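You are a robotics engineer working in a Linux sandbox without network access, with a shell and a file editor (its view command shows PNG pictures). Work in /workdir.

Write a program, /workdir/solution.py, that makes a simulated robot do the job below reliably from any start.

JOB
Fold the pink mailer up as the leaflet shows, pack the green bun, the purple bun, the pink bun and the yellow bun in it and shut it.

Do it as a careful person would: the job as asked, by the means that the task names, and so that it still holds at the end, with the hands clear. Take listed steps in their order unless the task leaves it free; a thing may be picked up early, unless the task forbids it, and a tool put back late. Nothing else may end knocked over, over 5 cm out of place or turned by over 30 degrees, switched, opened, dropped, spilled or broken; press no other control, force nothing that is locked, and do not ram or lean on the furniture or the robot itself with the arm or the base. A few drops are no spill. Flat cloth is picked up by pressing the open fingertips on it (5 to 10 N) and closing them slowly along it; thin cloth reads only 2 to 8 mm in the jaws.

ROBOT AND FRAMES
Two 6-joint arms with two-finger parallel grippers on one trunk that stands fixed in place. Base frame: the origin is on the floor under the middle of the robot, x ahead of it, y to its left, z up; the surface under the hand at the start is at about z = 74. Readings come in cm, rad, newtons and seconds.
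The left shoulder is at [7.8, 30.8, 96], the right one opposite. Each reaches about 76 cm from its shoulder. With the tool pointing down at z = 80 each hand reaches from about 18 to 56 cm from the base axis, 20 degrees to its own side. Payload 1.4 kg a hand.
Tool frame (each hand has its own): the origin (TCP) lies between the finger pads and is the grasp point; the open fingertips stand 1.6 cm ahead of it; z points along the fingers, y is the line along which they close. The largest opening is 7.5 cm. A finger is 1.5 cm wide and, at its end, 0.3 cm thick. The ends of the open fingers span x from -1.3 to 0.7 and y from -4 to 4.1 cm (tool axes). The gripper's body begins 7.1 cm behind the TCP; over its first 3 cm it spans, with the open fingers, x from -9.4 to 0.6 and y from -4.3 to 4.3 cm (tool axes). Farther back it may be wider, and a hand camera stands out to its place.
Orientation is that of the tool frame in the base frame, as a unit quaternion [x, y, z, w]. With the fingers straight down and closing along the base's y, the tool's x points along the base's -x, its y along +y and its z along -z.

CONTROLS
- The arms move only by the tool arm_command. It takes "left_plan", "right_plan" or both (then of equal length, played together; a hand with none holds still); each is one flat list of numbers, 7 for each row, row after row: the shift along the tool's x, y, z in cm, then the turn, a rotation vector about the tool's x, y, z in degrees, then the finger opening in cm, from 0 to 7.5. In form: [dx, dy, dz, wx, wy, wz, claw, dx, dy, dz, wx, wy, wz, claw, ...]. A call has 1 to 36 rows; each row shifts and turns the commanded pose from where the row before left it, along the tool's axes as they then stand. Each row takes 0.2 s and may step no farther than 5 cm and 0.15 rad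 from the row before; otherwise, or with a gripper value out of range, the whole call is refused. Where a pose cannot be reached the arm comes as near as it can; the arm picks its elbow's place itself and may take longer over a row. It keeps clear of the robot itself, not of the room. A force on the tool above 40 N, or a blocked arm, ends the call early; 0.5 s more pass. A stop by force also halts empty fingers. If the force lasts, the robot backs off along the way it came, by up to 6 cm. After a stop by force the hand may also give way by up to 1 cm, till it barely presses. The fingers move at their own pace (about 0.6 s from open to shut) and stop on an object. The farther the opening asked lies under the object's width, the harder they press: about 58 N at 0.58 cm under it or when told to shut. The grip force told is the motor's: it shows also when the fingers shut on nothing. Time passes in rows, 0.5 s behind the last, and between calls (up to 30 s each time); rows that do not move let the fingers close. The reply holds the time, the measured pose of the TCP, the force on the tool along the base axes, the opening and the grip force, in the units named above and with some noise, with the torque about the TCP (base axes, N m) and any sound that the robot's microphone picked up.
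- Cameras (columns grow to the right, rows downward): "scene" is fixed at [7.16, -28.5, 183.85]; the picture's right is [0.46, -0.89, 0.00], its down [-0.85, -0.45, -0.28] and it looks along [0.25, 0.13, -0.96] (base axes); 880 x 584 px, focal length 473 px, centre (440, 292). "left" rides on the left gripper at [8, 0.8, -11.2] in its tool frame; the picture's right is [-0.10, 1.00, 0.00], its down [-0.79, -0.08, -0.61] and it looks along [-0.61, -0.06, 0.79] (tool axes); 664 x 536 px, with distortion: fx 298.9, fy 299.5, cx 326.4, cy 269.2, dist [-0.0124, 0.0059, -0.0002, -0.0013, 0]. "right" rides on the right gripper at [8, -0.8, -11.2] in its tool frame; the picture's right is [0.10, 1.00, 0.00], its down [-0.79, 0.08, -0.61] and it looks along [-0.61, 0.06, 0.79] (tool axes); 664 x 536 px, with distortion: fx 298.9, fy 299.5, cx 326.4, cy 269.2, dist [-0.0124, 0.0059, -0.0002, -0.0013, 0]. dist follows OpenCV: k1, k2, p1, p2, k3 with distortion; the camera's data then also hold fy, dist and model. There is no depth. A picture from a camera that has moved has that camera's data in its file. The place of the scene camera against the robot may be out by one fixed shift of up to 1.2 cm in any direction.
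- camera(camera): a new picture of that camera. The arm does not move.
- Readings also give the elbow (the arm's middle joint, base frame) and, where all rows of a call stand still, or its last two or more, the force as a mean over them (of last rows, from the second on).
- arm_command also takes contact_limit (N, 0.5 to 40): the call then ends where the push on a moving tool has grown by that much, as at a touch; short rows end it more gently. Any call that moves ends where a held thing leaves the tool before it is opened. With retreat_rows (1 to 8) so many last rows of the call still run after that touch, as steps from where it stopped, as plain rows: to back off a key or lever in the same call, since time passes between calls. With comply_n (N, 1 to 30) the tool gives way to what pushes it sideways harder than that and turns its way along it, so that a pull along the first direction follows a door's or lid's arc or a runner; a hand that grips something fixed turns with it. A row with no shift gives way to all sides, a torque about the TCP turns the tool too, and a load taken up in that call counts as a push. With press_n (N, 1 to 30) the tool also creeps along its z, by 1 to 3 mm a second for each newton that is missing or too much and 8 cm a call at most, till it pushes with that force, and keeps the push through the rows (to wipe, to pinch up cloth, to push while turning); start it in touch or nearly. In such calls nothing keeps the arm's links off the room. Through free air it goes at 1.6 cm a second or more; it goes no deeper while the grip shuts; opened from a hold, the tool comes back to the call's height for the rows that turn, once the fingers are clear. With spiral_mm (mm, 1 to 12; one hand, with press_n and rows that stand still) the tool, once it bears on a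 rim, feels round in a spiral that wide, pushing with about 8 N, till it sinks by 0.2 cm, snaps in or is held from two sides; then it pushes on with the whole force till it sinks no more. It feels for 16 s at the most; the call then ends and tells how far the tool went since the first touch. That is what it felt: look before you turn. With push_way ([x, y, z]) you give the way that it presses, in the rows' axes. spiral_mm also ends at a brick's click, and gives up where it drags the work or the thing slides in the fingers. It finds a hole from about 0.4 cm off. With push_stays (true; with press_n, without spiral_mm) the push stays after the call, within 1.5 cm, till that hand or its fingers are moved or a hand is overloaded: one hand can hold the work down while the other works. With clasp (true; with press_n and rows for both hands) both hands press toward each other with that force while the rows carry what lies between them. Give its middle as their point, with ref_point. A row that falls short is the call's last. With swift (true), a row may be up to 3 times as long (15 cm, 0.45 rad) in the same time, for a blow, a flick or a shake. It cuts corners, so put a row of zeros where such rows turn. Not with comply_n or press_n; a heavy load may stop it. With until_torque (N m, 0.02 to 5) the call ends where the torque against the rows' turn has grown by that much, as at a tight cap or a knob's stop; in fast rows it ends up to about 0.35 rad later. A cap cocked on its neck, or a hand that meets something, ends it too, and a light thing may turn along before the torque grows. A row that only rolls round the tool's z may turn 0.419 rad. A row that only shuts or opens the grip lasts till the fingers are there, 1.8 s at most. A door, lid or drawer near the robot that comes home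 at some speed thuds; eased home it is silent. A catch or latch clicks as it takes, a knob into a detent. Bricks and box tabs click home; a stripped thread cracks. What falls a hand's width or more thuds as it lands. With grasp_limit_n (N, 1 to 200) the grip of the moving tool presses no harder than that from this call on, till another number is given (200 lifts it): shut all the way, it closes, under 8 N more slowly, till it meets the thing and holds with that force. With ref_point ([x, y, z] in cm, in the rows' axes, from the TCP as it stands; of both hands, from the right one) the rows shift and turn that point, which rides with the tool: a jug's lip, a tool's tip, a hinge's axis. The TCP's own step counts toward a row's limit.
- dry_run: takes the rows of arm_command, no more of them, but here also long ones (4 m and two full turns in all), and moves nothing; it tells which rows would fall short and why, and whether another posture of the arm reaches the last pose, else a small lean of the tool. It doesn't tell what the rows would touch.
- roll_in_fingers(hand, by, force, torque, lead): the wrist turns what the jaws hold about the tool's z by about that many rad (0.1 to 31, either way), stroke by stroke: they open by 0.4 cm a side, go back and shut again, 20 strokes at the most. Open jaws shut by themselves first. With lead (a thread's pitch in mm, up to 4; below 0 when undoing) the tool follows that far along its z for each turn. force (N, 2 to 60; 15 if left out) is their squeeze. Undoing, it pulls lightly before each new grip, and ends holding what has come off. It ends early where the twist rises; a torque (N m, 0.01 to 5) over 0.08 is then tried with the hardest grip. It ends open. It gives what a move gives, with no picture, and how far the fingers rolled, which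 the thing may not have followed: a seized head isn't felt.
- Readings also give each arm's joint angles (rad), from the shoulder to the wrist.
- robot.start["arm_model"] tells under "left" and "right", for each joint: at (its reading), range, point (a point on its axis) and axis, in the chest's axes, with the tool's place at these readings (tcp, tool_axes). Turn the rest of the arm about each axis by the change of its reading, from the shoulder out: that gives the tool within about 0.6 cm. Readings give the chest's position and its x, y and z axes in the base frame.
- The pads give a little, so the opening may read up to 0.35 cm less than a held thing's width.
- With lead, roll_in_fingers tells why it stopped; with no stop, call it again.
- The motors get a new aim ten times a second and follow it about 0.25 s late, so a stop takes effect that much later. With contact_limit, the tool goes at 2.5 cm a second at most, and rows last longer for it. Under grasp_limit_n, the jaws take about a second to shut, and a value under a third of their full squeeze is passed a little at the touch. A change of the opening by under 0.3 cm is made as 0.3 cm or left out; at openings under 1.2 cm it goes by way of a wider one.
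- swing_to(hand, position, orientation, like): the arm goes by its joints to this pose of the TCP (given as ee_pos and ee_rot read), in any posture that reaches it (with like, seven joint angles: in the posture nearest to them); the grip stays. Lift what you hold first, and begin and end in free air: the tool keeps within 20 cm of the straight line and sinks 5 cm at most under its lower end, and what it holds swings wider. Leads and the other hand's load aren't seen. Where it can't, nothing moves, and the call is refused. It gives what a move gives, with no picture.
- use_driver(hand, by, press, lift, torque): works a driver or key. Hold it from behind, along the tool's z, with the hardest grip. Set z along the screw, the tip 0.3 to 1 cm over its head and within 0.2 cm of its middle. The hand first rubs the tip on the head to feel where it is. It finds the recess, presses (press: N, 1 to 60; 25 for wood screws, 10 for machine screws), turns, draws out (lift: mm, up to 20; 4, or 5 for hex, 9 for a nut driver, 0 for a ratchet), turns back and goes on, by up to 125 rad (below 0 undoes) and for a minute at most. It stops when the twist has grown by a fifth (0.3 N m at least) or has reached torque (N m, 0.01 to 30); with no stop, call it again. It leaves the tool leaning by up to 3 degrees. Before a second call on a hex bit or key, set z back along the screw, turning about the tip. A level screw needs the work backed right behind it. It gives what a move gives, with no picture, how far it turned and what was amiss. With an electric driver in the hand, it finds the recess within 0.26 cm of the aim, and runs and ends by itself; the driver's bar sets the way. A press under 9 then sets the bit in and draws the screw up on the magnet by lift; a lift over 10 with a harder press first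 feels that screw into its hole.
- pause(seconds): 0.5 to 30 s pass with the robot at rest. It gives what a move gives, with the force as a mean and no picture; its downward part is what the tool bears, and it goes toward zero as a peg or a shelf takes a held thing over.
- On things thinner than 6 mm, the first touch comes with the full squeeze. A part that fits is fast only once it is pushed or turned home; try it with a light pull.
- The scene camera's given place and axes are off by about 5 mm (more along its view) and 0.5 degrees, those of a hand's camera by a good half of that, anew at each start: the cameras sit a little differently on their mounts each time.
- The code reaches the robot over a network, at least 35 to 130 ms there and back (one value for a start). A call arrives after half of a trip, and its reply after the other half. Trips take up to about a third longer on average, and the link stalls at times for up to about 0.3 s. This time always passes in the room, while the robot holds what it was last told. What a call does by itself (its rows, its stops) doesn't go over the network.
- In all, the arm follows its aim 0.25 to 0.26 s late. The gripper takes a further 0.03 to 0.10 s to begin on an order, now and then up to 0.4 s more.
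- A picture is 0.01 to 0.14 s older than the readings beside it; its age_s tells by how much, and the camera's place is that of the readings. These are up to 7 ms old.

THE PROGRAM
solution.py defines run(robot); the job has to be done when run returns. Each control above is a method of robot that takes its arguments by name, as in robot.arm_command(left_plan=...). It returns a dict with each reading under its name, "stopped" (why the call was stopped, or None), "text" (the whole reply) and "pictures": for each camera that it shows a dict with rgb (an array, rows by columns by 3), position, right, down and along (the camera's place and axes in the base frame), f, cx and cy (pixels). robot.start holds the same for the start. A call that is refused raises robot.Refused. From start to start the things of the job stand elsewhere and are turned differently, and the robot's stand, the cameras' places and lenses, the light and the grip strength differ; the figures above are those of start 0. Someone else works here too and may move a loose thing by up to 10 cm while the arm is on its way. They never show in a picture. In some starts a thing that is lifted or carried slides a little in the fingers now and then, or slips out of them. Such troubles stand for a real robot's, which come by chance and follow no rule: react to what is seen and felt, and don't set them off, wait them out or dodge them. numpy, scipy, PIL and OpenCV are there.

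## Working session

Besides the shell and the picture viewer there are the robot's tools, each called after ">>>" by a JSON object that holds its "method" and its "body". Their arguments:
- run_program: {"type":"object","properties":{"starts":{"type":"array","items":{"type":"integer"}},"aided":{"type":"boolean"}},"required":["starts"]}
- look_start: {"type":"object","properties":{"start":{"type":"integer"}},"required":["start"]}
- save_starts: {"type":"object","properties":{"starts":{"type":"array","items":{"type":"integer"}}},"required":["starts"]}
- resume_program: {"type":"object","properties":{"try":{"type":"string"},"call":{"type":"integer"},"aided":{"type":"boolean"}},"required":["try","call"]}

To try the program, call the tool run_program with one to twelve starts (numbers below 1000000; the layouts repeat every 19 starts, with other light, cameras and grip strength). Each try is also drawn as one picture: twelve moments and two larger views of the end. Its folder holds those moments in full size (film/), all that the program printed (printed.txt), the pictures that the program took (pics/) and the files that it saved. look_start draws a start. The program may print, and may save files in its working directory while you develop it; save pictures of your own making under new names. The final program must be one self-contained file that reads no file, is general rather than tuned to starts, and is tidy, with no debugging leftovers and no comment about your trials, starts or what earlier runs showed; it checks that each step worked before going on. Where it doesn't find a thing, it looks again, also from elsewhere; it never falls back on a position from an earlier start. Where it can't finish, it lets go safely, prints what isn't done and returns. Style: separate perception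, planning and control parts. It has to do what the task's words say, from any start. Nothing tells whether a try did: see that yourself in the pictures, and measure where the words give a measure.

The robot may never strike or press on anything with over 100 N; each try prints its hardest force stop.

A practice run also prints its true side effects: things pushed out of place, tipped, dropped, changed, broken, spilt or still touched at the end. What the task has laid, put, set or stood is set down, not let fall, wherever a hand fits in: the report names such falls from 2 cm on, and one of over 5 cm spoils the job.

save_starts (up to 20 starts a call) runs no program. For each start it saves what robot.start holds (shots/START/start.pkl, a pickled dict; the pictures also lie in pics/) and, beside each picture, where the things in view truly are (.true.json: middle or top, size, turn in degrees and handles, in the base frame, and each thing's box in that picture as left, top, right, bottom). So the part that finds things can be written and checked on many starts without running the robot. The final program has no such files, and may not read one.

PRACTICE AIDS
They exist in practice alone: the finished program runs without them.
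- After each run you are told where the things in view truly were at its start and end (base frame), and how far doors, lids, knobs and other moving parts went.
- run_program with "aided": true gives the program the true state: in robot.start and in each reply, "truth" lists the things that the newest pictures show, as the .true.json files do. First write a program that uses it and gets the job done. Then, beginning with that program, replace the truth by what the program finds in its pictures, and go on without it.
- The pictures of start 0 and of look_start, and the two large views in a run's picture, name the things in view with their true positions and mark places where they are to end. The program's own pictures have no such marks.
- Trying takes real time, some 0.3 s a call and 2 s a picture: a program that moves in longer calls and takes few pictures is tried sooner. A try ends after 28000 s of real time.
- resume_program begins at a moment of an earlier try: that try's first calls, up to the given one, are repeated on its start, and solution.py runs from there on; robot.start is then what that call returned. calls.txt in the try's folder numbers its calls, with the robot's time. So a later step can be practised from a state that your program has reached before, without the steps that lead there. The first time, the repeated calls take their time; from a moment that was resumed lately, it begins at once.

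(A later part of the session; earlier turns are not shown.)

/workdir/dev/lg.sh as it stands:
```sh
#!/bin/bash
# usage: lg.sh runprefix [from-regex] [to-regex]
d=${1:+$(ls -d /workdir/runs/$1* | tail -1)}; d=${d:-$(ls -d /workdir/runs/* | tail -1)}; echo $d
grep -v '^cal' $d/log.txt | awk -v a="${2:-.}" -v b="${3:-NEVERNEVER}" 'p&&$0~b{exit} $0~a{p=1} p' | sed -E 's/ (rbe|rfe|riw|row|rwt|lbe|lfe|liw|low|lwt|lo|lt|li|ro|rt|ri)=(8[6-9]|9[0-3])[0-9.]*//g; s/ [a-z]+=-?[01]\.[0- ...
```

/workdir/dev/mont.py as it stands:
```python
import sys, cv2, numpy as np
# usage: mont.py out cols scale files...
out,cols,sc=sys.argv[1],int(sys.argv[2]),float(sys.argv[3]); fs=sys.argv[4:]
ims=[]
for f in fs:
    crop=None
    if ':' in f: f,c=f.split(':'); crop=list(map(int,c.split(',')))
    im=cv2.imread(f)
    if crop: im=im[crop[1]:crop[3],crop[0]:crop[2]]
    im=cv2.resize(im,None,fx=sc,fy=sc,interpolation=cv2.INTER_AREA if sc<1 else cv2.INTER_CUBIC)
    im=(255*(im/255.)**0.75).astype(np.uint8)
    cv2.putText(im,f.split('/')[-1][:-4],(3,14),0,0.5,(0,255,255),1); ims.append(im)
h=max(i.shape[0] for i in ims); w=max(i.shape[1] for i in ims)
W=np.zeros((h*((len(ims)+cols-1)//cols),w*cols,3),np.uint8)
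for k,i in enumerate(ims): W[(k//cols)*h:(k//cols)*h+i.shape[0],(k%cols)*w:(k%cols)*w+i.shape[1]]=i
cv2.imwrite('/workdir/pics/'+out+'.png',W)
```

View /workdir/runs/068_start10/film.png

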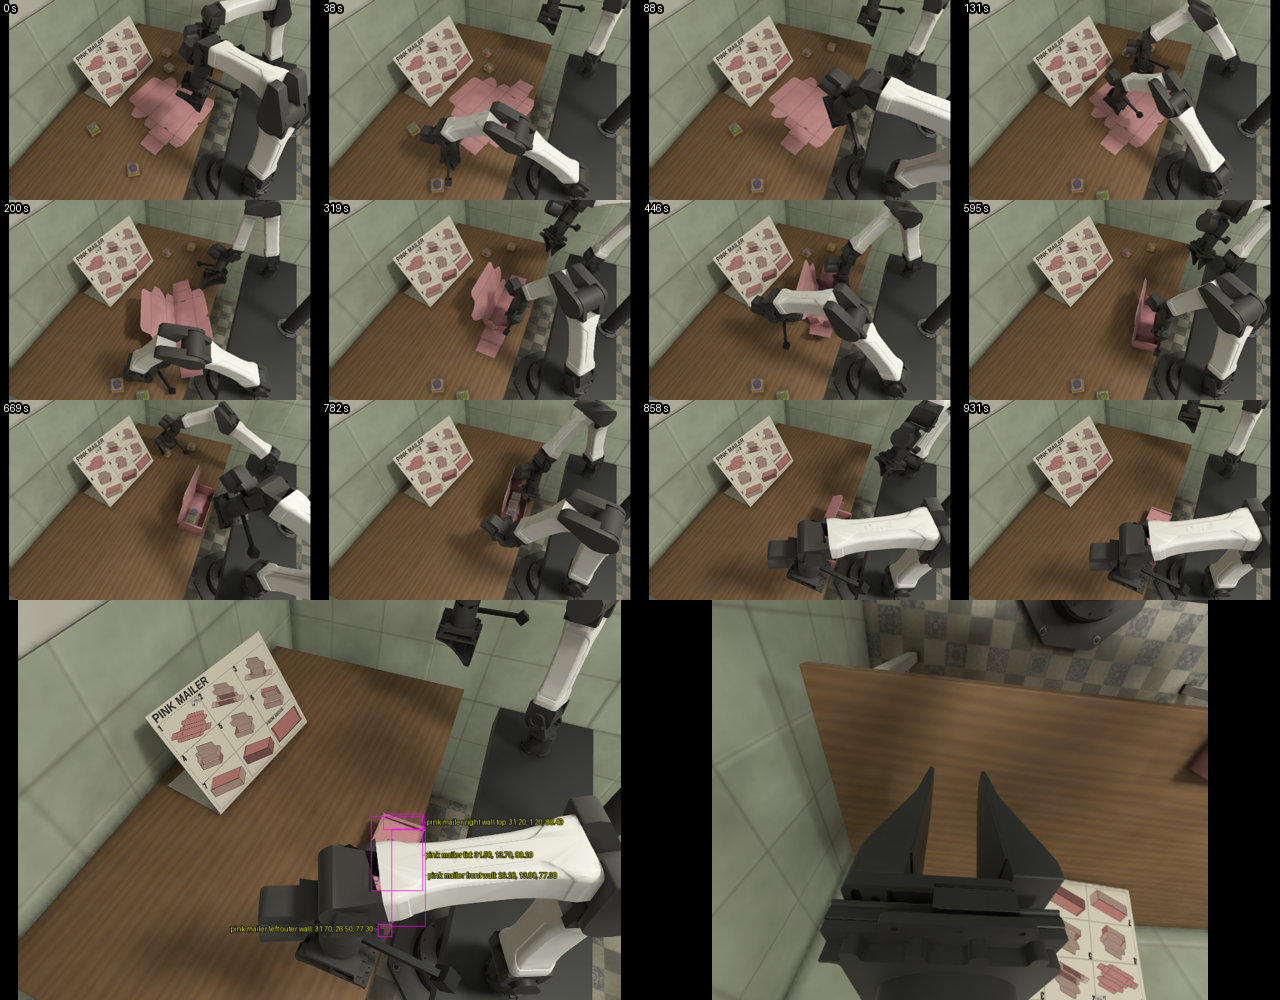

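```bash
cd /workdir/dev; W=190 ./lg.sh 068 "## lock the left" "## pack the green"
```

```text
/workdir/runs/068_start10
## lock the left end 0
t439 #284 led w 0.20 r p -5.2 -9.2 4.9 e 0.14 0.08 -0.09 F 0 0 1 | (42.3 -1.7 -1) bw=69.7 fw=87.3 row=39.5
stand [40.64 -1.57 -0.78] [38.64 -3.57 11.22] 1.50
t440 #285 led w 0.20 r p -5.0 -9.0 4.9 e 0.31 0.26 -0.20 F 1 2 1 | (40.3 -3.3 11) bw=69.8 fw=87.0 row=39.5
t441 #286 led w 0.20 r p -5.2 -9.2 4.8 e 0.10 0.14 0.09 F -1 -1 8 | (40.3 -3.3 11) bw=69.8 fw=87.2 row=39.5
t445 #288 see l 39.02 -3.19 11.0 moved [0.16 0.17 0.3 ] share 0.65/196 f=86 b=70 lo=41 rbe=94 ro=39 | (40.3 -3.3 11) fw=87.3 row=39.5
t449 #290 pinch 0.20 l p 9.5 15.4 11.8 e 0.05 -0.03 0.16 F -2 0 0 | (40.3 -3.3 11) fw=87.3 row=39.5
t451 #291 led w 0.20 l p 4.1 15.4 12.5 e 0.02 -0.03 0.11 F 0 1 3 | (40.3 -3.3 11) fw=87.3 llw=5.0 low=40.6 row=39.5
t455 #293 led w 0.20 l p 6.2 15.5 12.5 e 0.09 0.07 0.16 F -1 1 -0 | (40.4 -3.3 11) fw=87.4 llw=2.0 low=40.6 row=39.4
t460 #296 see l 38.77 -2.93 10.4 moved [-0.2   0.31 -0.54] share 0.66/264 f=90 b=80 lo=41 rbe=94 ro=40 | (40.4 -3.3 11) bw=80.4 fw=87.3 row=39.4
t461 #297 led w 0.20 r p -5.2 -9.3 4.9 e 0.14 0.05 -0.15 F -2 -2 1 | (40.3 -3.0 10) bw=79.6 fw=87.4 row=39.4
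stand [39 -2  3] [39. -2.  3.] 1.50
t463 #298 led w 0.20 r p -5.1 -9.2 4.9 e 0.20 0.06 -0.21 F 1 -1 4 | (40.6 -2.1 3) bw=78.9 fw=87.2 row=39.4
t464 #299 led w 0.20 r p -5.2 -9.2 4.9 e 0.12 0.08 -0.15 F -2 -1 2 | (40.6 -2.0 3) bw=78.8 fw=87.3 row=39.4
t467 #304 see lrs 39.11 -1.77 3.3 moved [ 0.08  0.2  -0.06] share 0.67/832 f=83 b=79 lo=40 ro=39 | (40.6 -2.0 3) low=40.5 row=39.4
t473 #306 see r 39.12 -1.84 3.7 moved [ 0.01 -0.07  0.46] share 0.65/178 f=82 b=78 lo=40 ro=39 | (40.6 -2.0 3) bw=78.8 fw=82.2 row=39.4
t481 #310 clamp w 0.24 r p -0.2 -12.4 3.4 e 0.06 0.06 -0.00 F 0 0 -0 | (40.6 -2.0 4) bw=78.7 fw=82.2 row=36.5
t484 #313 clamped w 0.20 r p 0.5 -12.4 2.4 e 0.80 0.15 0.56 F -2 -0 6 | (41.2 -1.8 4) bw=85.8 fw=89.8 row=36.5
== checkpoint held_left call 313 t 484.70 (41.2 -1.8 4) bw=85.8 fw=89.8 row=36.5
t488 #315 see l 39.82 -1.60 4.1 moved [0.71 0.2  0.39] share 0.62/133 f=93 b=86 lo=41 ro=39 | (41.2 -1.8 4) fw=89.8 low=40.2 row=36.5
t499 #318 rolled w 2.62 l p -1.4 11.5 3.1 e 0.16 -0.21 0.23 F 0 -1 0 | (41.3 -2.0 4) liw=74.4 row=36.5
t501 #320 squeezed w 0.85 l p -1.2 12.4 3.1 e 0.31 -0.10 0.29 F -1 -0 4 | (41.4 -2.0 4) liw=106.5 lwt=73.7 row=36.5
t505 #321 drag top w 0.88 g 31 l p -1.5 12.5 4.1 e 0.06 -0.04 -0.13 F 0 -1 -0 | (41.4 -2.0 4) liw=103.1 lwt=77.2 row=36.4
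t506 #322 drag 0.6 w 0.88 g 31 l p -1.6 12.3 3.9 e -0.08 -0.19 0.33 F -2 2 10 | (41.4 -2.0 4) liw=103.1 lwt=77.2 row=36.4
t507 #323 drag 0.9 w 0.88 g 31 l p -1.6 12.4 3.9 e -0.06 -0.14 0.56 F -4 3 17 | (41.4 -2.0 4) liw=102.9 lwt=77.4 row=36.4
t508 #324 drag 1.1 w 0.88 g 31 l p -1.5 12.5 3.8 e -0.03 -0.02 0.72 F -6 2 22 | (41.4 -2.0 4) liw=102.6 lwt=77.7 row=36.4
t509 #325 drag 1.3 w 0.88 g 31 l p -1.5 12.5 3.8 e -0.03 -0.03 0.88 F -7 3 26 | (41.4 -2.0 4) liw=102.3 lwt=78.0 row=36.4
t510 #326 drag 1.5 w 0.88 g 31 l p -1.6 12.5 3.5 e -0.07 0.03 0.82 F -10 3 29 | (41.4 -2.0 4) liw=101.9 lwt=78.4 row=36.4
t511 #327 drag 1.7 w 0.88 g 31 l p -1.6 12.6 3.4 e -0.11 0.07 0.85 F -12 4 31 | (41.4 -2.0 4) liw=101.2 lwt=79.1 row=36.4
t514 #328 drag top w 0.92 g 8 l p -1.5 12.4 4.0 e 0.01 -0.15 -0.21 F -0 0 0 | (41.4 -2.0 4) liw=100.7 lwt=79.6 row=36.4
  !! call 329 ['heard: click']
t515 #329 drag 0.6 w 0.92 g 8 l p -1.5 12.4 3.9 e -0.03 -0.11 0.26 F -2 1 10 | (41.4 -2.0 4) liw=100.6 lwt=79.7 row=36.4
t521 #334 pressed l p -0.2 12.3 8.2 e -0.06 0.03 0.46 F -4 0 19 | (41.4 -2.0 4) liw=85.2 lwt=94.1 row=36.4
t529 #340 see ls 39.97 -2.21 3.8 moved [ 0.1  -0.62 -0.3 ] share 0.52/527 f=89 b=89 rfe=94 rbe=94 ro=31 | (41.3 -2.3 4) lwt=94.1 row=29.5
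== checkpoint lock_left_end call 340 t 529.40 (41.3 -2.3 4) lwt=94.1 row=29.5
## lock the right end 0
t532 #342 see l 39.80 -2.24 4.1 moved [-0.17 -0.02  0.24] share 0.64/75 f=89 b=89 rfe=94 rbe=94 ro=31 | (41.3 -2.3 4) bw=88.1 fw=89.9 liw=85.3 lwt=94.1
t536 #345 pinch 0.20 l p -5.4 9.3 4.9 e -0.13 0.02 -0.17 F 0 -0 0 | (41.0 -2.4 4) bw=88.2 fw=89.7 liw=85.3 lwt=94.0
stand [39 -2  3] [34. -6. -6.] 1.44
t538 #346 led w 0.20 l p -5.3 9.6 4.9 e -0.11 0.25 -0.25 F 1 -1 1 | (35.2 6.0 6) bw=88.2 fw=89.7 liw=85.3 lwt=94.0
t539 #347 led w 0.20 l p -5.4 9.4 4.8 e -0.13 0.07 0.08 F -1 -2 12 | (35.3 6.1 6) bw=88.2 fw=89.7 liw=85.3 lwt=94.0
== checkpoint held_right call 347 t 539.70 (35.3 6.1 6) bw=88.2 fw=89.7 liw=85.3 lwt=94.0
t542 #349 see r 33.93 6.36 6.3 moved [-0.1   0.09 -0.11] share 0.62/121 f=89 b=89 ro=38 rt=3 | (35.3 6.1 6 tilt1) bw=88.2 fw=89.7 liw=85.3 lwt=94.0 row=29.6
t553 #352 rolled w 2.55 r p -1.1 -11.5 3.4 e 0.45 0.22 0.48 F -4 -3 14 | (35.4 6.3 6) fw=89.3 liw=85.4 lwt=94.0 riw=61.3 rwt=98.5
t556 #354 squeezed w 1.67 r p -1.0 -12.1 3.4 e 0.53 0.45 0.60 F -4 -3 15 | (35.4 6.4 6) fw=89.3 liw=85.4 lwt=94.0 riw=95.0 rwt=74.9
XX Setback('the inner wall did not come home') lock_end:2135 roll_end:2095
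## lock the right end 1
t560 #357 see s 34.22 6.44 6.0 moved [ 0.3   0.05 -0.29] share 0.64/115 f=89 b=89 ro=94 | (35.4 6.5 6) liw=85.4 lwt=94.0 riw=101.2 rwt=78.0
t566 #362 see lrs 34.07 6.57 5.9 moved [-0.14  0.15 -0.08] share 0.62/650 f=89 b=89 rt=104 ri=81 | (35.4 6.5 6) liw=85.4 lwt=94.0 riw=101.2 rwt=78.0
t569 #364 see l 33.90 6.68 6.2 moved [-0.16  0.13  0.27] share 0.62/82 f=89 b=89 rt=104 ri=81 | (35.4 6.5 6) bw=88.3 fw=89.3 liw=85.4 lwt=94.0 rwt=78.0
t573 #367 pinch 0.20 l p -5.1 9.3 5.1 e 0.12 -0.04 -0.02 F -0 0 -0 | (35.4 6.5 6) bw=88.3 fw=89.3 liw=85.4 lwt=94.0
stand [39 -2  3] [33. -8. -9.] 1.49
t575 #368 led w 0.20 l p -5.0 9.2 5.2 e 0.26 -0.12 -0.01 F 2 -1 -1 | (34.5 7.6 8) bw=88.3 fw=89.3 liw=85.4 lwt=94.0
t576 #369 led w 0.20 l p -5.1 9.2 5.0 e 0.10 -0.08 0.22 F -2 1 9 | (34.6 7.7 8) bw=88.3 fw=89.4 liw=85.4 lwt=94.0
== checkpoint held_right call 369 t 576.00 (34.6 7.7 8) bw=88.3 fw=89.4 liw=85.4 lwt=94.0
t577 #371 see r 33.06 8.12 7.7 moved [ 0.08  0.25 -0.53] share 0.60/148 f=89 b=89 rt=104 ri=81 | (34.6 7.7 8) fw=89.4 liw=85.4 lwt=94.0 riw=99.9 rwt=79.3
  !! call 373 ['heard: click']
t581 #374 rolled w 2.58 r p -1.5 -11.9 3.0 e 0.00 -0.16 0.02 F 0 -1 1 | (34.6 7.7 8) fw=89.5 liw=85.4 lwt=94.0 riw=98.8 rwt=80.5
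t584 #376 squeezed w 0.88 r p -1.5 -12.8 2.7 e 0.03 -0.29 -0.09 F 1 -0 3 | (34.6 7.7 8) fw=89.7 liw=85.4 riw=99.4 rwt=81.0
t591 #382 pressed r p -0.1 -12.3 8.0 e 0.07 0.01 0.26 F -3 -0 11 | (34.6 7.7 8) liw=85.4 riw=85.2 rwt=94.1
t594 #386 see rs 33.18 7.96 8.0 moved [ 0.09 -0.18  0.29] share 0.67/320 f=89 b=89 | (34.6 7.7 8) bw=89.3 fw=89.5 liw=85.4
== checkpoint lock_right_end call 386 t 594.30 (34.6 7.7 8) bw=89.3 fw=89.5 liw=85.4
```

```bash
cd /workdir/dev; W=170 ./lg.sh 068 "## pack the green" | grep -v " lid w " | sed -E 's/ (liw|lwt|riw|rwt|bw|fw)=[0-9.]+//g'
```

```text
/workdir/runs/068_start10
## pack the green bun 0
pick green 1.00 0 0
stand [33  0  0] [32.  2.  0.] 1.50
t597 #387 led w 0.20 l p -5.0 9.3 5.1 e 0.17 -0.03 -0.05 F -1 1 0 | (33.6 -2.1 0)
t598 #388 led w 0.20 l p -5.1 9.3 5.1 e 0.13 -0.01 -0.03 F -0 -1 2 | (33.7 -2.0 -1)
t602 #393 see lrs 32.28 -1.75 -0.9 moved [ 0.08  0.13 -0.55] share 0.61/755 f=89 b=89 | (33.7 -2.0 -1)
sight green 39.96 46.15 30.0 0.88 green [  2.2   -0.57 -15.  ]
t613 #399 bun w 4.79 f 6.5 l p 6.6 47.8 3.4 e -0.07 -0.03 -0.07 F -0 0 1 | (33.7 -2.0 -1)
    green bun [41.2, 45.5, 76.0] in box [ 6.67 47.62  2.  ] yaw 32 tilt 0
t625 #407 set w 4.79 l p 0.2 8.4 4.4 e 0.01 -0.09 0.23 F 0 -0 0 | (33.7 -2.0 -1)
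t630 #411 see l 32.02 -1.85 -0.5 moved [-0.25 -0.1   0.37] share 0.62/250 f=89 b=89 | (33.5 -2.0 -1)
    green bun [34.6, 6.0, 76.3] in box [0.96 8.02 2.3 ] yaw 2 tilt 0
== checkpoint pack_green_bun call 411 t 630.80 (33.5 -2.0 -1)
## pack the purple bun 0
pick purple 0.96 0 10
sight purple 51.17 45.94 30.0 0.87 purple [ 0.25  0.18 -2.  ]
t641 #417 bun w 4.79 f 4.8 l p 18.3 47.6 3.2 e -0.05 -0.13 -0.27 F 0 0 1 | (33.5 -2.0 -1)
    purple bun [52.6, 45.3, 76.0] in box [18.27 47.63  2.  ] yaw 31 tilt 0
t657 #428 set w 4.79 l p 0.3 3.0 4.5 e 0.07 -0.06 0.43 F -0 0 1 | (33.5 -2.0 -1)
t663 #432 see l 31.89 -1.84 -0.7 moved [-0.13  0.01 -0.13] share 0.60/249 f=89 b=89 | (33.4 -2.1 -1)
    purple bun [34.4, 0.2, 76.3] in box [0.96 2.32 2.3 ] yaw 0 tilt 0
== checkpoint pack_purple_bun call 432 t 663.20 (33.4 -2.1 -1)
## pack the pink bun 0
pick pink 0.88 0 30
sight pink 63.18 -37.49 -19.0 0.81 pink [ 0.53 -0.37 -6.  ]
t673 #439 bun w 4.90 f 5.8 r p 31.2 -35.2 3.2 e 0.02 -0.09 -0.09 F 0 -0 1 | (33.4 -2.1 -1)
    pink bun [64.3, -37.6, 76.0] in box [ 31.51 -34.96   2.  ] yaw -14 tilt 0
t688 #450 set w 4.90 r p 0.5 -3.1 4.2 e 0.25 0.15 0.27 F 1 0 2 | (33.3 -2.1 -1)
t694 #454 see r 31.47 -2.08 -2.5 moved [-0.42 -0.24 -1.87] share 0.65/250 f=89 b=89 | (33.0 -2.2 -2)
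    pink bun [34.1, -4.9, 76.3] in box [ 1.19 -2.66  2.3 ] yaw 5 tilt 0
== checkpoint pack_pink_bun call 454 t 694.20 (33.0 -2.2 -2)
## pack the yellow bun 0
pick yellow 0.98 90 0
sight yellow 50.11 -49.09 0.0 0.72 yellow [ 0.11 -0.09  0.  ]
t704 #461 bun w 4.79 f 6.5 r p 20.5 -46.5 3.3 e -0.17 -0.04 -0.21 F 1 0 1 | (33.0 -2.2 -2)
    yellow bun [51.3, -49.2, 76.0] in box [ 19.93 -46.33   2.  ] yaw 2 tilt 0
t715 #468 set w 4.79 r p 0.3 -8.4 4.1 e 0.10 0.01 -0.01 F -0 -0 -1 | (33.0 -2.2 -2)
t720 #472 see r 31.08 -1.95 -2.9 moved [-0.39  0.11 -0.41] share 0.63/250 f=89 b=89 | (32.7 -2.2 -3)
    yellow bun [33.1, -10.5, 76.3] in box [ 0.83 -8.27  2.3 ] yaw 2 tilt 0
== checkpoint pack_yellow_bun call 472 t 720.50 (32.7 -2.2 -3)
## fold the right wing 0
t723 #474 see l 31.11 -2.15 -2.1 moved [ 0.03 -0.2   0.85] share 0.53/92 f=89 b=89 rw=-9 | (32.7 -2.2 -3)
t727 #477 pinch 0.24 l p -5.1 5.6 5.1 e 0.03 0.08 -0.10 F -0 0 0 | (32.6 -2.2 -3)
stand [34  0  6] [33.  4.  3.] 1.50
t729 #478 led w 0.24 l p -5.4 5.6 5.1 e -0.20 0.11 -0.15 F -1 1 -0 | (34.3 -3.9 -3)
t729 #479 led w 0.24 l p -5.2 5.5 5.0 e -0.03 -0.01 0.15 F -2 2 6 | (34.3 -3.9 -3)
t732 #481 see r 32.81 -3.80 -2.9 moved [ 0.    0.13 -0.25] share 0.62/96 f=89 b=89 | (34.3 -3.9 -3)
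t745 #494 push 153 extra [0.3  0.31 0.31] yield [ 0.01 -0.01 -0.  ] r p 2.4 -8.9 12.7 e -0.42 0.13 -0.29 F -1 -2 -1 | (34.3 -3.9 -3) l=-2.0 rlw=
t757 #498 see r 32.76 -3.69 -2.8 moved [-0.06  0.1   0.05] share 0.63/226 f=89 b=89 rw=88 | (34.4 -3.9 -3)
== checkpoint fold_right_wing call 498 t 757.50 (34.4 -3.9 -3)
## fold the left wing 0
t758 #499 led w 0.24 l p -5.0 5.4 5.0 e 0.15 -0.12 -0.14 F 1 -3 4 | (34.3 -4.0 -3)
t764 #503 see r 32.72 -3.65 -2.8 moved [-0.04  0.04 -0.01] share 0.62/85 f=89 b=89 rw=89 | (34.3 -3.9 -3) rlw=88.8
t768 #505 pinch 0.24 r p -5.2 -5.5 5.3 e 0.01 0.02 0.12 F -1 -1 1 | (34.2 -4.0 -3) rlw=88.8
stand [34  0  6] [33.  0.  6.] 1.50
t769 #506 led w 0.24 r p -5.1 -5.6 5.3 e 0.08 -0.06 0.02 F -1 -3 3 | (34.7 -0.6 5) rlw=88.8
t770 #507 led w 0.24 r p -5.1 -5.5 5.2 e 0.08 -0.02 0.33 F -3 -4 13 | (34.8 -0.5 5) rlw=88.8
t774 #509 see l 33.22 -0.50 4.4 moved [ 0.02 -0.37 -0.7 ] share 0.67/108 f=89 b=89 rw=89 | (34.8 -0.5 5) rlw=88.8
t787 #522 push 153 extra [ 0.32 -0.27  0.52] yield [0.02 0.03 0.  ] l p 2.5 9.0 12.7 e -0.58 0.02 -0.30 F -2 2 2 | (34.8 -0.5 5) llw=155.9
t799 #526 see l 33.19 -0.22 4.2 moved [-0.01  0.28 -0.23] share 0.63/189 f=89 b=89 lw=47 rw=89 | (34.8 -0.5 5) rlw=88.8
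XX Setback('the crease of the left wing stands at only 47 degrees') fold_wing:2299 expect:1847
## fold the left wing 1
t801 #529 see sl 33.39 -0.32 4.1 moved [ 0.19 -0.12 -0.05] share 0.59/391 f=89 b=89 lw=91 rw=90 | (34.8 -0.5 5) rlw=88.8
t805 #534 see lrs 33.42 -0.22 4.3 moved [0.04 0.1  0.16] share 0.60/719 f=89 b=89 lw=92 rw=89 | (34.8 -0.5 5) llw=91.7 rlw=88.8
== checkpoint fold_left_wing call 534 t 805.10 (34.8 -0.5 5) llw=91.7 rlw=88.8
## fold the tuck 0
t808 #536 see r 33.33 -0.12 3.9 moved [-0.08  0.11 -0.38] share 0.59/81 f=89 b=89 lw=92 rw=87 | (34.8 -0.5 5) rlw=88.8
t812 #538 pinch 0.24 r p -5.3 -5.4 5.2 e -0.06 0.15 0.13 F -0 -1 2 | (34.7 -0.5 4) rlw=88.8
stand [ 34  -9 -21] [ 33.  -3. -12.] 1.17
t814 #539 led w 0.24 r p -5.0 -5.4 5.3 e 0.18 0.05 0.05 F 2 1 1 | (34.6 -3.4 -11) rlw=88.8
t815 #540 led w 0.24 r p -5.3 -5.4 5.1 e -0.07 0.05 0.33 F -1 -3 20 | (34.5 -3.4 -11) rlw=88.8
t820 #542 see l 33.73 -3.49 -9.3 moved [ 0.56 -0.26  2.5 ] share 0.55/123 f=89 b=89 l=4 lw=91 rw=84 | (34.5 -3.4 -11) llw=91.7 rlw=88.7
t824 #545 pinch 0.24 l p 4.6 9.4 20.5 e -0.01 -0.05 -0.04 F -0 1 -0 | (34.6 -3.4 -11) llw=91.7 rlw=88.7 tf=2.1
t828 #546 led w 0.20 l p 0.1 9.3 16.6 e -0.62 -0.06 0.12 F -2 6 2 | (34.6 -3.4 -11) llw=91.7 l=4.4 tf=81.6
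t837 #548 led w 0.20 l p 1.5 9.3 19.2 e -0.29 -0.12 0.01 F 0 5 0 | (34.6 -3.4 -11) llw=91.7 rlw=88.7 tf=47.5
t844 #552 see ls 33.00 -3.15 -11.7 moved [-0.77  0.21 -2.38] share 0.63/448 f=89 b=89 l=3 t=50 lw=91 rw=84 | (34.6 -3.4 -11) rlw=88.7 tf=46.8
== checkpoint fold_tuck call 552 t 844.60 (34.6 -3.4 -11) rlw=88.7 tf=46.8
## shut the lid 0
stand [32 14  0] [30. 14.  0.] 0.81
t851 #554 led w 0.24 r p -5.2 -5.2 5.5 e -0.01 0.34 0.21 F -0 -0 -1 | (31.5 13.7 0) rlw=88.7 tf=46.8
t852 #555 led w 0.24 r p -5.1 -5.2 5.4 e 0.07 0.34 0.25 F 2 -0 1 | (31.4 13.8 -1) rlw=88.7 tf=46.8
t857 #560 see lrs 30.03 14.09 -0.9 moved [ 0.2   0.03 -0.56] share 0.59/582 f=89 b=89 l=4 t=47 lw=93 rw=89 | (31.4 13.8 -1) llw=91.7 rlw=88.7 tf=46.8
  !! call 584 ['stopped in row 1 (left hand): the held thing left the tool; the commanded pose is now the measured one']
t925 #618 see lrs 29.84 13.94 -1.1 moved [-0.19 -0.16 -0.24] share 0.63/772 f=89 b=89 l=93 t=91 lw=93 rw=89 | (31.4 13.7 -1) llw=91.6 l=91.4 rlw=89.0 tf=8
== checkpoint shut_lid call 618 t 925.40 (31.4 13.7 -1) llw=91.6 l=91.4 rlw=89.0 tf=88.2
```

```bash
cd /workdir/dev; for s in 10 8; do W=170 ./lg.sh 067_start$s "## clear the" "## raise the front" | sed -E 's/\|.*//'; done; grep -h "bun w" ../runs/06[78]*/log.txt | awk '{print $5,$7}' | tr '\n' ';'
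```

```text
/workdir/runs/067_start10
## clear the table 0
spotted scene {'green': '74.10 27.93 -28.0 0.87', 'pink': '62.75 -37.01 -13.0 0.74', 'yellow': '56.32 -24.48 -26.5 0.76', 'purple': '48.28 37.65 32.0 0.59'}
pick purple 0.98 -90 0
sight purple 48.41 37.84 32.0 0.87 purple [0.21 0.09 0.  ]
t38 #32 bun w 0.00 f 0.0 l p -1.9 37.0 3.2 e -0.15 -0.13 -0.27 F -0 -0 0 
    purple bun [52.5, 45.5, 76.0] in box [-1.02 45.27  2.  ] yaw -44 tilt 0
XX Setback('the purple bun is not in the hand') clear_table:2191 pick_bun:2151 check_load:2155
## clear the table 1
t41 #36 see sr 39.49 1.84 -16.1 moved [-0.1  -0.12  0.  ] share 0.89/287  
t46 #41 see lrs 39.48 1.93 -16.1 moved [-0.03  0.08 -0.  ] share 0.88/591  
spotted scene {'pink': '62.86 -37.14 -13.0 0.74', 'green': '74.10 27.93 -28.0 0.88', 'purple': '51.05 45.65 32.0 0.85', 'yellow': '56.27 -24.34 -26.0 0.79'}
pick yellow 0.96 0 10
sight yellow 56.57 -24.47 -24.5 0.84 yellow [0.22 0.12 2.  ]
t58 #49 bun w 4.79 f 6.0 r p 23.4 -20.6 3.4 e 0.07 -0.00 -0.00 F -0 0 0 
    yellow bun [57.8, -24.7, 76.0] in box [ 23.43 -20.75   2.  ] yaw -8 tilt 0
siding yellow 0.87 50.00 -49.00 0.0
t64 #55 set w 4.79 r p 23.9 -46.0 3.4 e 0.08 0.09 0.12 F -0 -1 4 
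    yellow bun [51.4, -49.2, 76.0] in box [ 24.03 -46.06   2.  ] yaw 16 tilt 0
pick green 0.13 24 58
sight green 74.86 28.23 -28.0 0.87 green [0.52 0.63 0.  ]
t81 #67 bun w 5.61 f 4.6 l p 24.9 34.7 3.5 e 0.08 0.08 0.31 F 0 0 -0 
    green bun [75.7, 27.5, 76.0] in box [26.24 34.37  2.  ] yaw -11 tilt 0
XX Setback('the green bun is not in the hand') clear_table:2191 pick_bun:2151 check_load:2155
## clear the table 2
t84 #71 see sr 39.49 1.75 -16.1 moved [ 0.06 -0.17 -0.  ] share 0.90/292  
t90 #76 see lrs 39.50 1.91 -16.1 moved [-0.03  0.16 -0.05] share 0.87/588  
spotted scene {'pink': '62.86 -37.14 -13.0 0.74', 'green': '73.35 27.62 -28.0 0.87', 'purple': '51.06 45.64 32.0 0.86', 'yellow': '49.98 -48.82 -2.0 0.73'}
pick green 0.51 12 58
sight green 71.90 28.35 -24.0 0.77 green [-1.62 -0.04  4.  ]
t102 #83 bun w 4.93 f 7.5 l p 22.6 34.3 3.0 e -0.03 0.02 -0.12 F -1 -0 1 
    green bun [74.9, 27.2, 76.0] in box [25.56 33.86  2.  ] yaw -9 tilt 0
siding green 0.66 38.00 45.00 45.0
t110 #90 set w 4.93 l p -14.1 40.0 2.9 e -0.11 0.02 -0.02 F 1 0 1 
    green bun [41.2, 45.6, 76.0] in box [-11.91  42.25   2.  ] yaw -42 tilt 0
== checkpoint clear_table call 94 t 116.30 (41.0 1.7 -16) 
/workdir/runs/067_start8
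## clear the table 0
spotted scene {'purple': '32.24 20.52 -34.0 0.75', 'yellow': '63.82 -38.05 -39.5 0.77', 'pink': '40.38 -53.58 41.5 0.68'}
spotted right {'yellow': '63.74 -38.72 -33.5 0.79', 'pink': '40.29 -53.83 39.5 0.53', 'green': '53.05 14.26 -15.0 0.67'}
pick purple 1.00 0 0
sight purple 32.35 20.82 -30.0 0.89 purple [-0.08  0.31  4.  ]
t37 #33 bun w 4.78 f 5.3 l p -4.8 42.0 3.5 e -0.09 -0.04 0.04 F -0 0 0 
    purple bun [33.5, 20.2, 76.0] in box [-4.16 41.68  2.  ] yaw -29 tilt 0
siding purple 0.76 32.00 45.00 0.0
  !! call 35 ['stopped in row 6 (left hand): the held thing left the tool; the commanded pose is now the measured one']
XX Setback('the arm was stopped: stopped in row 6 (left hand): the held thing left the tool; the commanded pose is now the measured one') clear_table:2192 put_aside:2176 
## clear the table 1
t42 #38 see sr 34.64 -21.31 -2.7 moved [-0.17 -0.11  0.01] share 0.90/377  
t48 #43 see lrs 34.63 -21.06 -2.6 moved [-0.02  0.25  0.08] share 0.84/585  
spotted scene {'green': '53.12 15.07 -15.0 0.81', 'purple': '34.26 23.87 -28.0 0.79', 'yellow': '63.82 -38.05 -35.5 0.75'}
pick purple 1.00 0 0
sight purple 34.28 24.10 -24.0 0.89 purple [-0.09  0.21  4.  ]
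t59 #50 bun w 4.81 f 5.9 l p -2.8 45.2 3.4 e -0.08 -0.00 -0.05 F -0 -0 2 
    purple bun [35.4, 23.5, 76.0] in box [-2.37 45.04  2.  ] yaw -23 tilt 0
siding purple 0.78 32.00 45.00 0.0
t64 #55 set w 4.81 l p -5.9 65.9 3.5 e 0.01 0.05 0.15 F -1 -1 8 
    purple bun [33.2, 44.3, 76.0] in box [-5.3  65.76  2.  ] yaw 2 tilt 0
pick green 0.98 90 0
sight green 53.58 15.10 -11.0 0.89 green [0.3  0.95 4.  ]
t80 #66 bun w 4.78 f 5.5 l p 17.3 36.6 3.4 e 0.09 -0.07 -0.08 F 0 -0 1 
    green bun [54.7, 14.7, 76.0] in box [17.22 36.92  2.  ] yaw -9 tilt 0
siding green 0.72 44.00 45.00 0.0
t88 #72 set w 4.78 l p 6.1 66.4 3.5 e 0.00 -0.03 0.18 F 1 1 5 
    green bun [45.1, 44.5, 76.0] in box [ 6.59 66.37  2.  ] yaw 2 tilt 0
== checkpoint clear_table call 76 t 94.00 (36.2 -21.6 -2) 
4.79 6.7;4.79 6.9;4.79 6.4;0.00 0.0;4.79 6.0;5.61 4.6;4.93 7.5;4.79 7.0;4.79 5.8;4.79 5.1;4.79 5.9;4.78 5.3;4.81 5.9;4.78 5.5;4.79 6.5;4.79 4.8;4.90 5.8;4.79 6.5;
```

```bash
cd /workdir/dev; cat src/34_buns.py; ls ../runs/068_start10/pics/*.png | awk -F/ '{print $NF}' | tr '\n' ' ' | cut -c1-900; ls ../runs/068_start10/fit* | awk -F/ '{print $NF}' | tr '\n' ' '
```

```text
BUN_COLOURS = {"green": (-0.40, -0.45), "purple": (-0.20, 0.16), "pink": (-0.01, 0.0), "yellow": (-0.15, -0.38)}
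PACK = np.vstack([block((-2.4, 2.4), (-2.4, 2.4), (0, 0.55)), block((-2.15, 2.15), (-2.15, 2.15), [BUN_HEIGHT])])


class BunFinder:
    """Finds the buns in a picture: each is a coloured swirl under a clear cover on a gold foot."""

    def __init__(self, view):
        self.view = view
        self.red, self.blue = view.red - view.card[0], view.blue - view.card[1]
        wood = view.wood > 0
        table = [np.median(layer[wood][::7]) for layer in (self.red, self.blue)] if wood.sum() > 2000 else (-0.07, -0.33)
        odd = np.clip((np.hypot((self.red - table[0]) / 0.07, (self.blue - table[1]) / 0.11) - 0.6) / 0.8, 0, 1)
        self.bare = (1 - odd).astype(np.float32)
        around = cv2.blur(view.light * self.bare, (71, 71)) / (cv2.blur(self.bare, (71, 71)) + 1e-4)
        self.pack = (odd * (view.light > around - 0.25) * ((view.light < around + 0.6) | (self.blue < -0.3))).astype(np.float32)
        self.gold = (self.pack * (self.blue < table[1] - 0.12) * (self.red > -0.25)).astype(np.float32)

    def spots(self):
        """Small things of a bun's colour amid bare table, the likeliest first: (colour, pose)."""
        cell = 0.4
        xs, ys = np.arange(10, 88, cell), np.arange(-72, 72, cell)
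        pixels, depth = self.view.project(np.stack(np.meshgrid(xs, ys, [TABLE + 2.1], indexing="ij"), -1)[:, :, 0])
        known = self.view.holds(pixels) & (depth > 8) & (depth < self.view.f / 2.5)
        radii = np.hypot(*np.meshgrid(*[np.arange(-15, 16) * cell] * 2))

        def mean(layer, inner, outer):
            ring = ((radii >= inner) & (radii <= outer)).astype(np.float32)
            return cv2.filter2D((sample(layer, pixels) * known).astype(np.float32), -1, ring / ring.sum())

        blob = mean(self.pack, 0, 2.6) * np.minimum(mean(self.bare, 4.2, 6.0) + 0.2, 1) * np.minimum(0.5 + 15 * mean(self.gold, 1.5, 4.5), 1)
        red, blue, found = mean(self.red, 0, 1.1), mean(self.blue, 0, 1.1), []
        for colour, hue in BUN_COLOURS.items():
            score = (blob * np.exp(-((red - hue[0]) / 0.14) ** 4 - ((blue - hue[1]) / 0.2) ** 4)).astype(np.float32)
            for _ in range(3):
                i, j = np.unravel_index(score.argmax(), score.shape)
                if score[i, j] > 0.3:
                    found.append((float(score[i, j]), colour, on_table(xs[i], ys[j], 0)))
                score[max(i - 10, 0):i + 11, max(j - 10, 0):j + 11] = 0
        return [(colour, pose) for _, colour, pose in sorted(found, key=lambda spot: -spot[0])]

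    def fit(self, guess, reach=2.0):
        """The pose near the guess at which the pack's silhouette fits best, and how well it does, from 0 to 1."""
        view, pose, score = self.view, guess, 0.0
        votes = self.pack * (1 - view.pink) - self.bare - 0.5 * view.pink
        for far, yaws in ((reach, np.arange(-45, 45, 7.5)), (0.6, np.arange(-8, 8.1, 2))):
            middle, depth = view.project(apply(pose, (0, 0, 2)))
            if depth < 6 or not view.holds(middle):
                return guess, 0.0
            dot = depth / view.f / 0.1
            slack, size = int(far / 0.1), 56
            patch = cv2.warpAffine(votes, np.c_[np.eye(2) * dot, size + slack - middle * dot], (2 * (size + slack) + 1,) * 2)
            tried = []
            for yaw in yaws:
                corners = (view.project(apply(pose @ turn("z", yaw), PACK))[0] - middle) * dot + size
                inside = cv2.fillConvexPoly(np.zeros((2 * size + 1,) * 2, np.uint8), cv2.convexHull(np.round(corners * 16).astype(np.int32)), 1, shift=4)
                deep, clear = (cv2.distanceTransform(mask, cv2.DIST_L2, 3) for mask in (inside, 1 - inside))
                stencil = (inside * np.clip(1.5 - deep / 8, 0.15, 1) - (1 - inside) * np.clip(1.5 - clear / 8, 0, 1)).astype(np.float32)
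                _, best, _, at = cv2.minMaxLoc(cv2.matchTemplate(patch, stencil / np.abs(stencil).sum(), cv2.TM_CCORR))
                tried.append((best, yaw, at))
            score, yaw, at = max(tried)
            point = meet_level(view.pose, view.rays(middle + (np.array(at) - slack) / dot), pose[2, 3] + 2)[0][0]
            pose = shift(*point[:2], pose[2, 3]) @ turn("z", yaw_of(pose) + yaw)
        return pose, float(score)

    def colour_at(self, pose):
        """The colour of the bun at this pose, or None if it has none of the four."""
        pixels = self.view.project(apply(pose, block(*[np.linspace(-0.7, 0.7, 4)] * 2, (1.7, 2.1, 2.5))))[0]
        hue = np.array([np.median(sample(layer, pixels)) for layer in (self.red, self.blue)])
        misses = {colour: np.linalg.norm((hue - own) * (1.4, 1)) for colour, own in BUN_COLOURS.items()}
        colour = min(misses, key=misses.get)
        return colour if misses[colour] < 0.26 else None

    def buns(self):
        """For each colour that is seen, its pose and how well it fits."""
        found = {}
        for colour, guess in self.spots():
            pose, score = self.fit(guess)
            if score > found.get(colour, (None, 0.42))[1] and self.colour_at(pose) == colour:
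                found[colour] = (pose, score)
        return found


323_left.png 329_left.png 337_left.png 343_left.png 344_right.png 345_scene.png 347_right.png 354_right.png 356_left.png 360_left.png 362_left.png 376_left.png 382_left.png 383_scene.png 385_left.png 392_right.png 395_right.png 397_right.png 401_scene.png 404_left.png 405_right.png 406_scene.png 408_left.png 415_right.png 418_right.png 420_right.png 426_right.png 429_right.png 430_scene.png 435_left.png 436_right.png 437_scene.png 439_left.png 442_left.png 446_left.png 451_left.png 455_left.png 457_left.png 461_left.png 468_left.png 473_left.png 477_left.png 479_right.png 484_right.png 490_right.png 496_right.png 500_right.png 502_right.png 506_right.png 511_right.png 515_right.png 519_right.png 521_left.png 528_right.png 542_right.png 546_right.png 551_right.png 557_left.png 571_left.png 575_left.png 577_scene.png 578_left.png 581_left.png 582_right.png 583_scene.png 585_right.png 591_l
fit_288_left.jpg fit_296_left.jpg fit_304_left.jpg fit_304_right.jpg fit_304_scene.jpg fit_306_right.jpg fit_315_left.jpg fit_340_left.jpg fit_340_scene.jpg fit_342_left.jpg fit_349_right.jpg fit_357_scene.jpg fit_362_left.jpg fit_362_right.jpg fit_362_scene.jpg fit_364_left.jpg fit_371_right.jpg fit_386_right.jpg fit_386_scene.jpg fit_393_left.jpg fit_393_right.jpg fit_393_scene.jpg fit_411_left.jpg fit_432_left.jpg fit_454_right.jpg fit_472_right.jpg fit_474_left.jpg fit_481_right.jpg fit_498_right.jpg fit_503_right.jpg fit_509_left.jpg fit_526_left.jpg fit_529_left.jpg fit_529_scene.jpg fit_534_left.jpg fit_534_right.jpg fit_534_scene.jpg fit_536_right.jpg fit_542_left.jpg fit_552_left.jpg fit_552_scene.jpg fit_560_left.jpg fit_560_right.jpg fit_560_scene.jpg fit_618_left.jpg fit_618_right.jpg fit_618_scene.jpg 
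```

```bash
cd /workdir/dev; P=../runs/068_start10/pics; python3 mont.py m 3 0.7 $P/439_left.png $P/442_left.png $P/446_left.png $P/468_left.png $P/473_left.png $P/477_left.png $P/496_right.png $P/515_right.png $P/519_right.png
```

```text
(no output)
```

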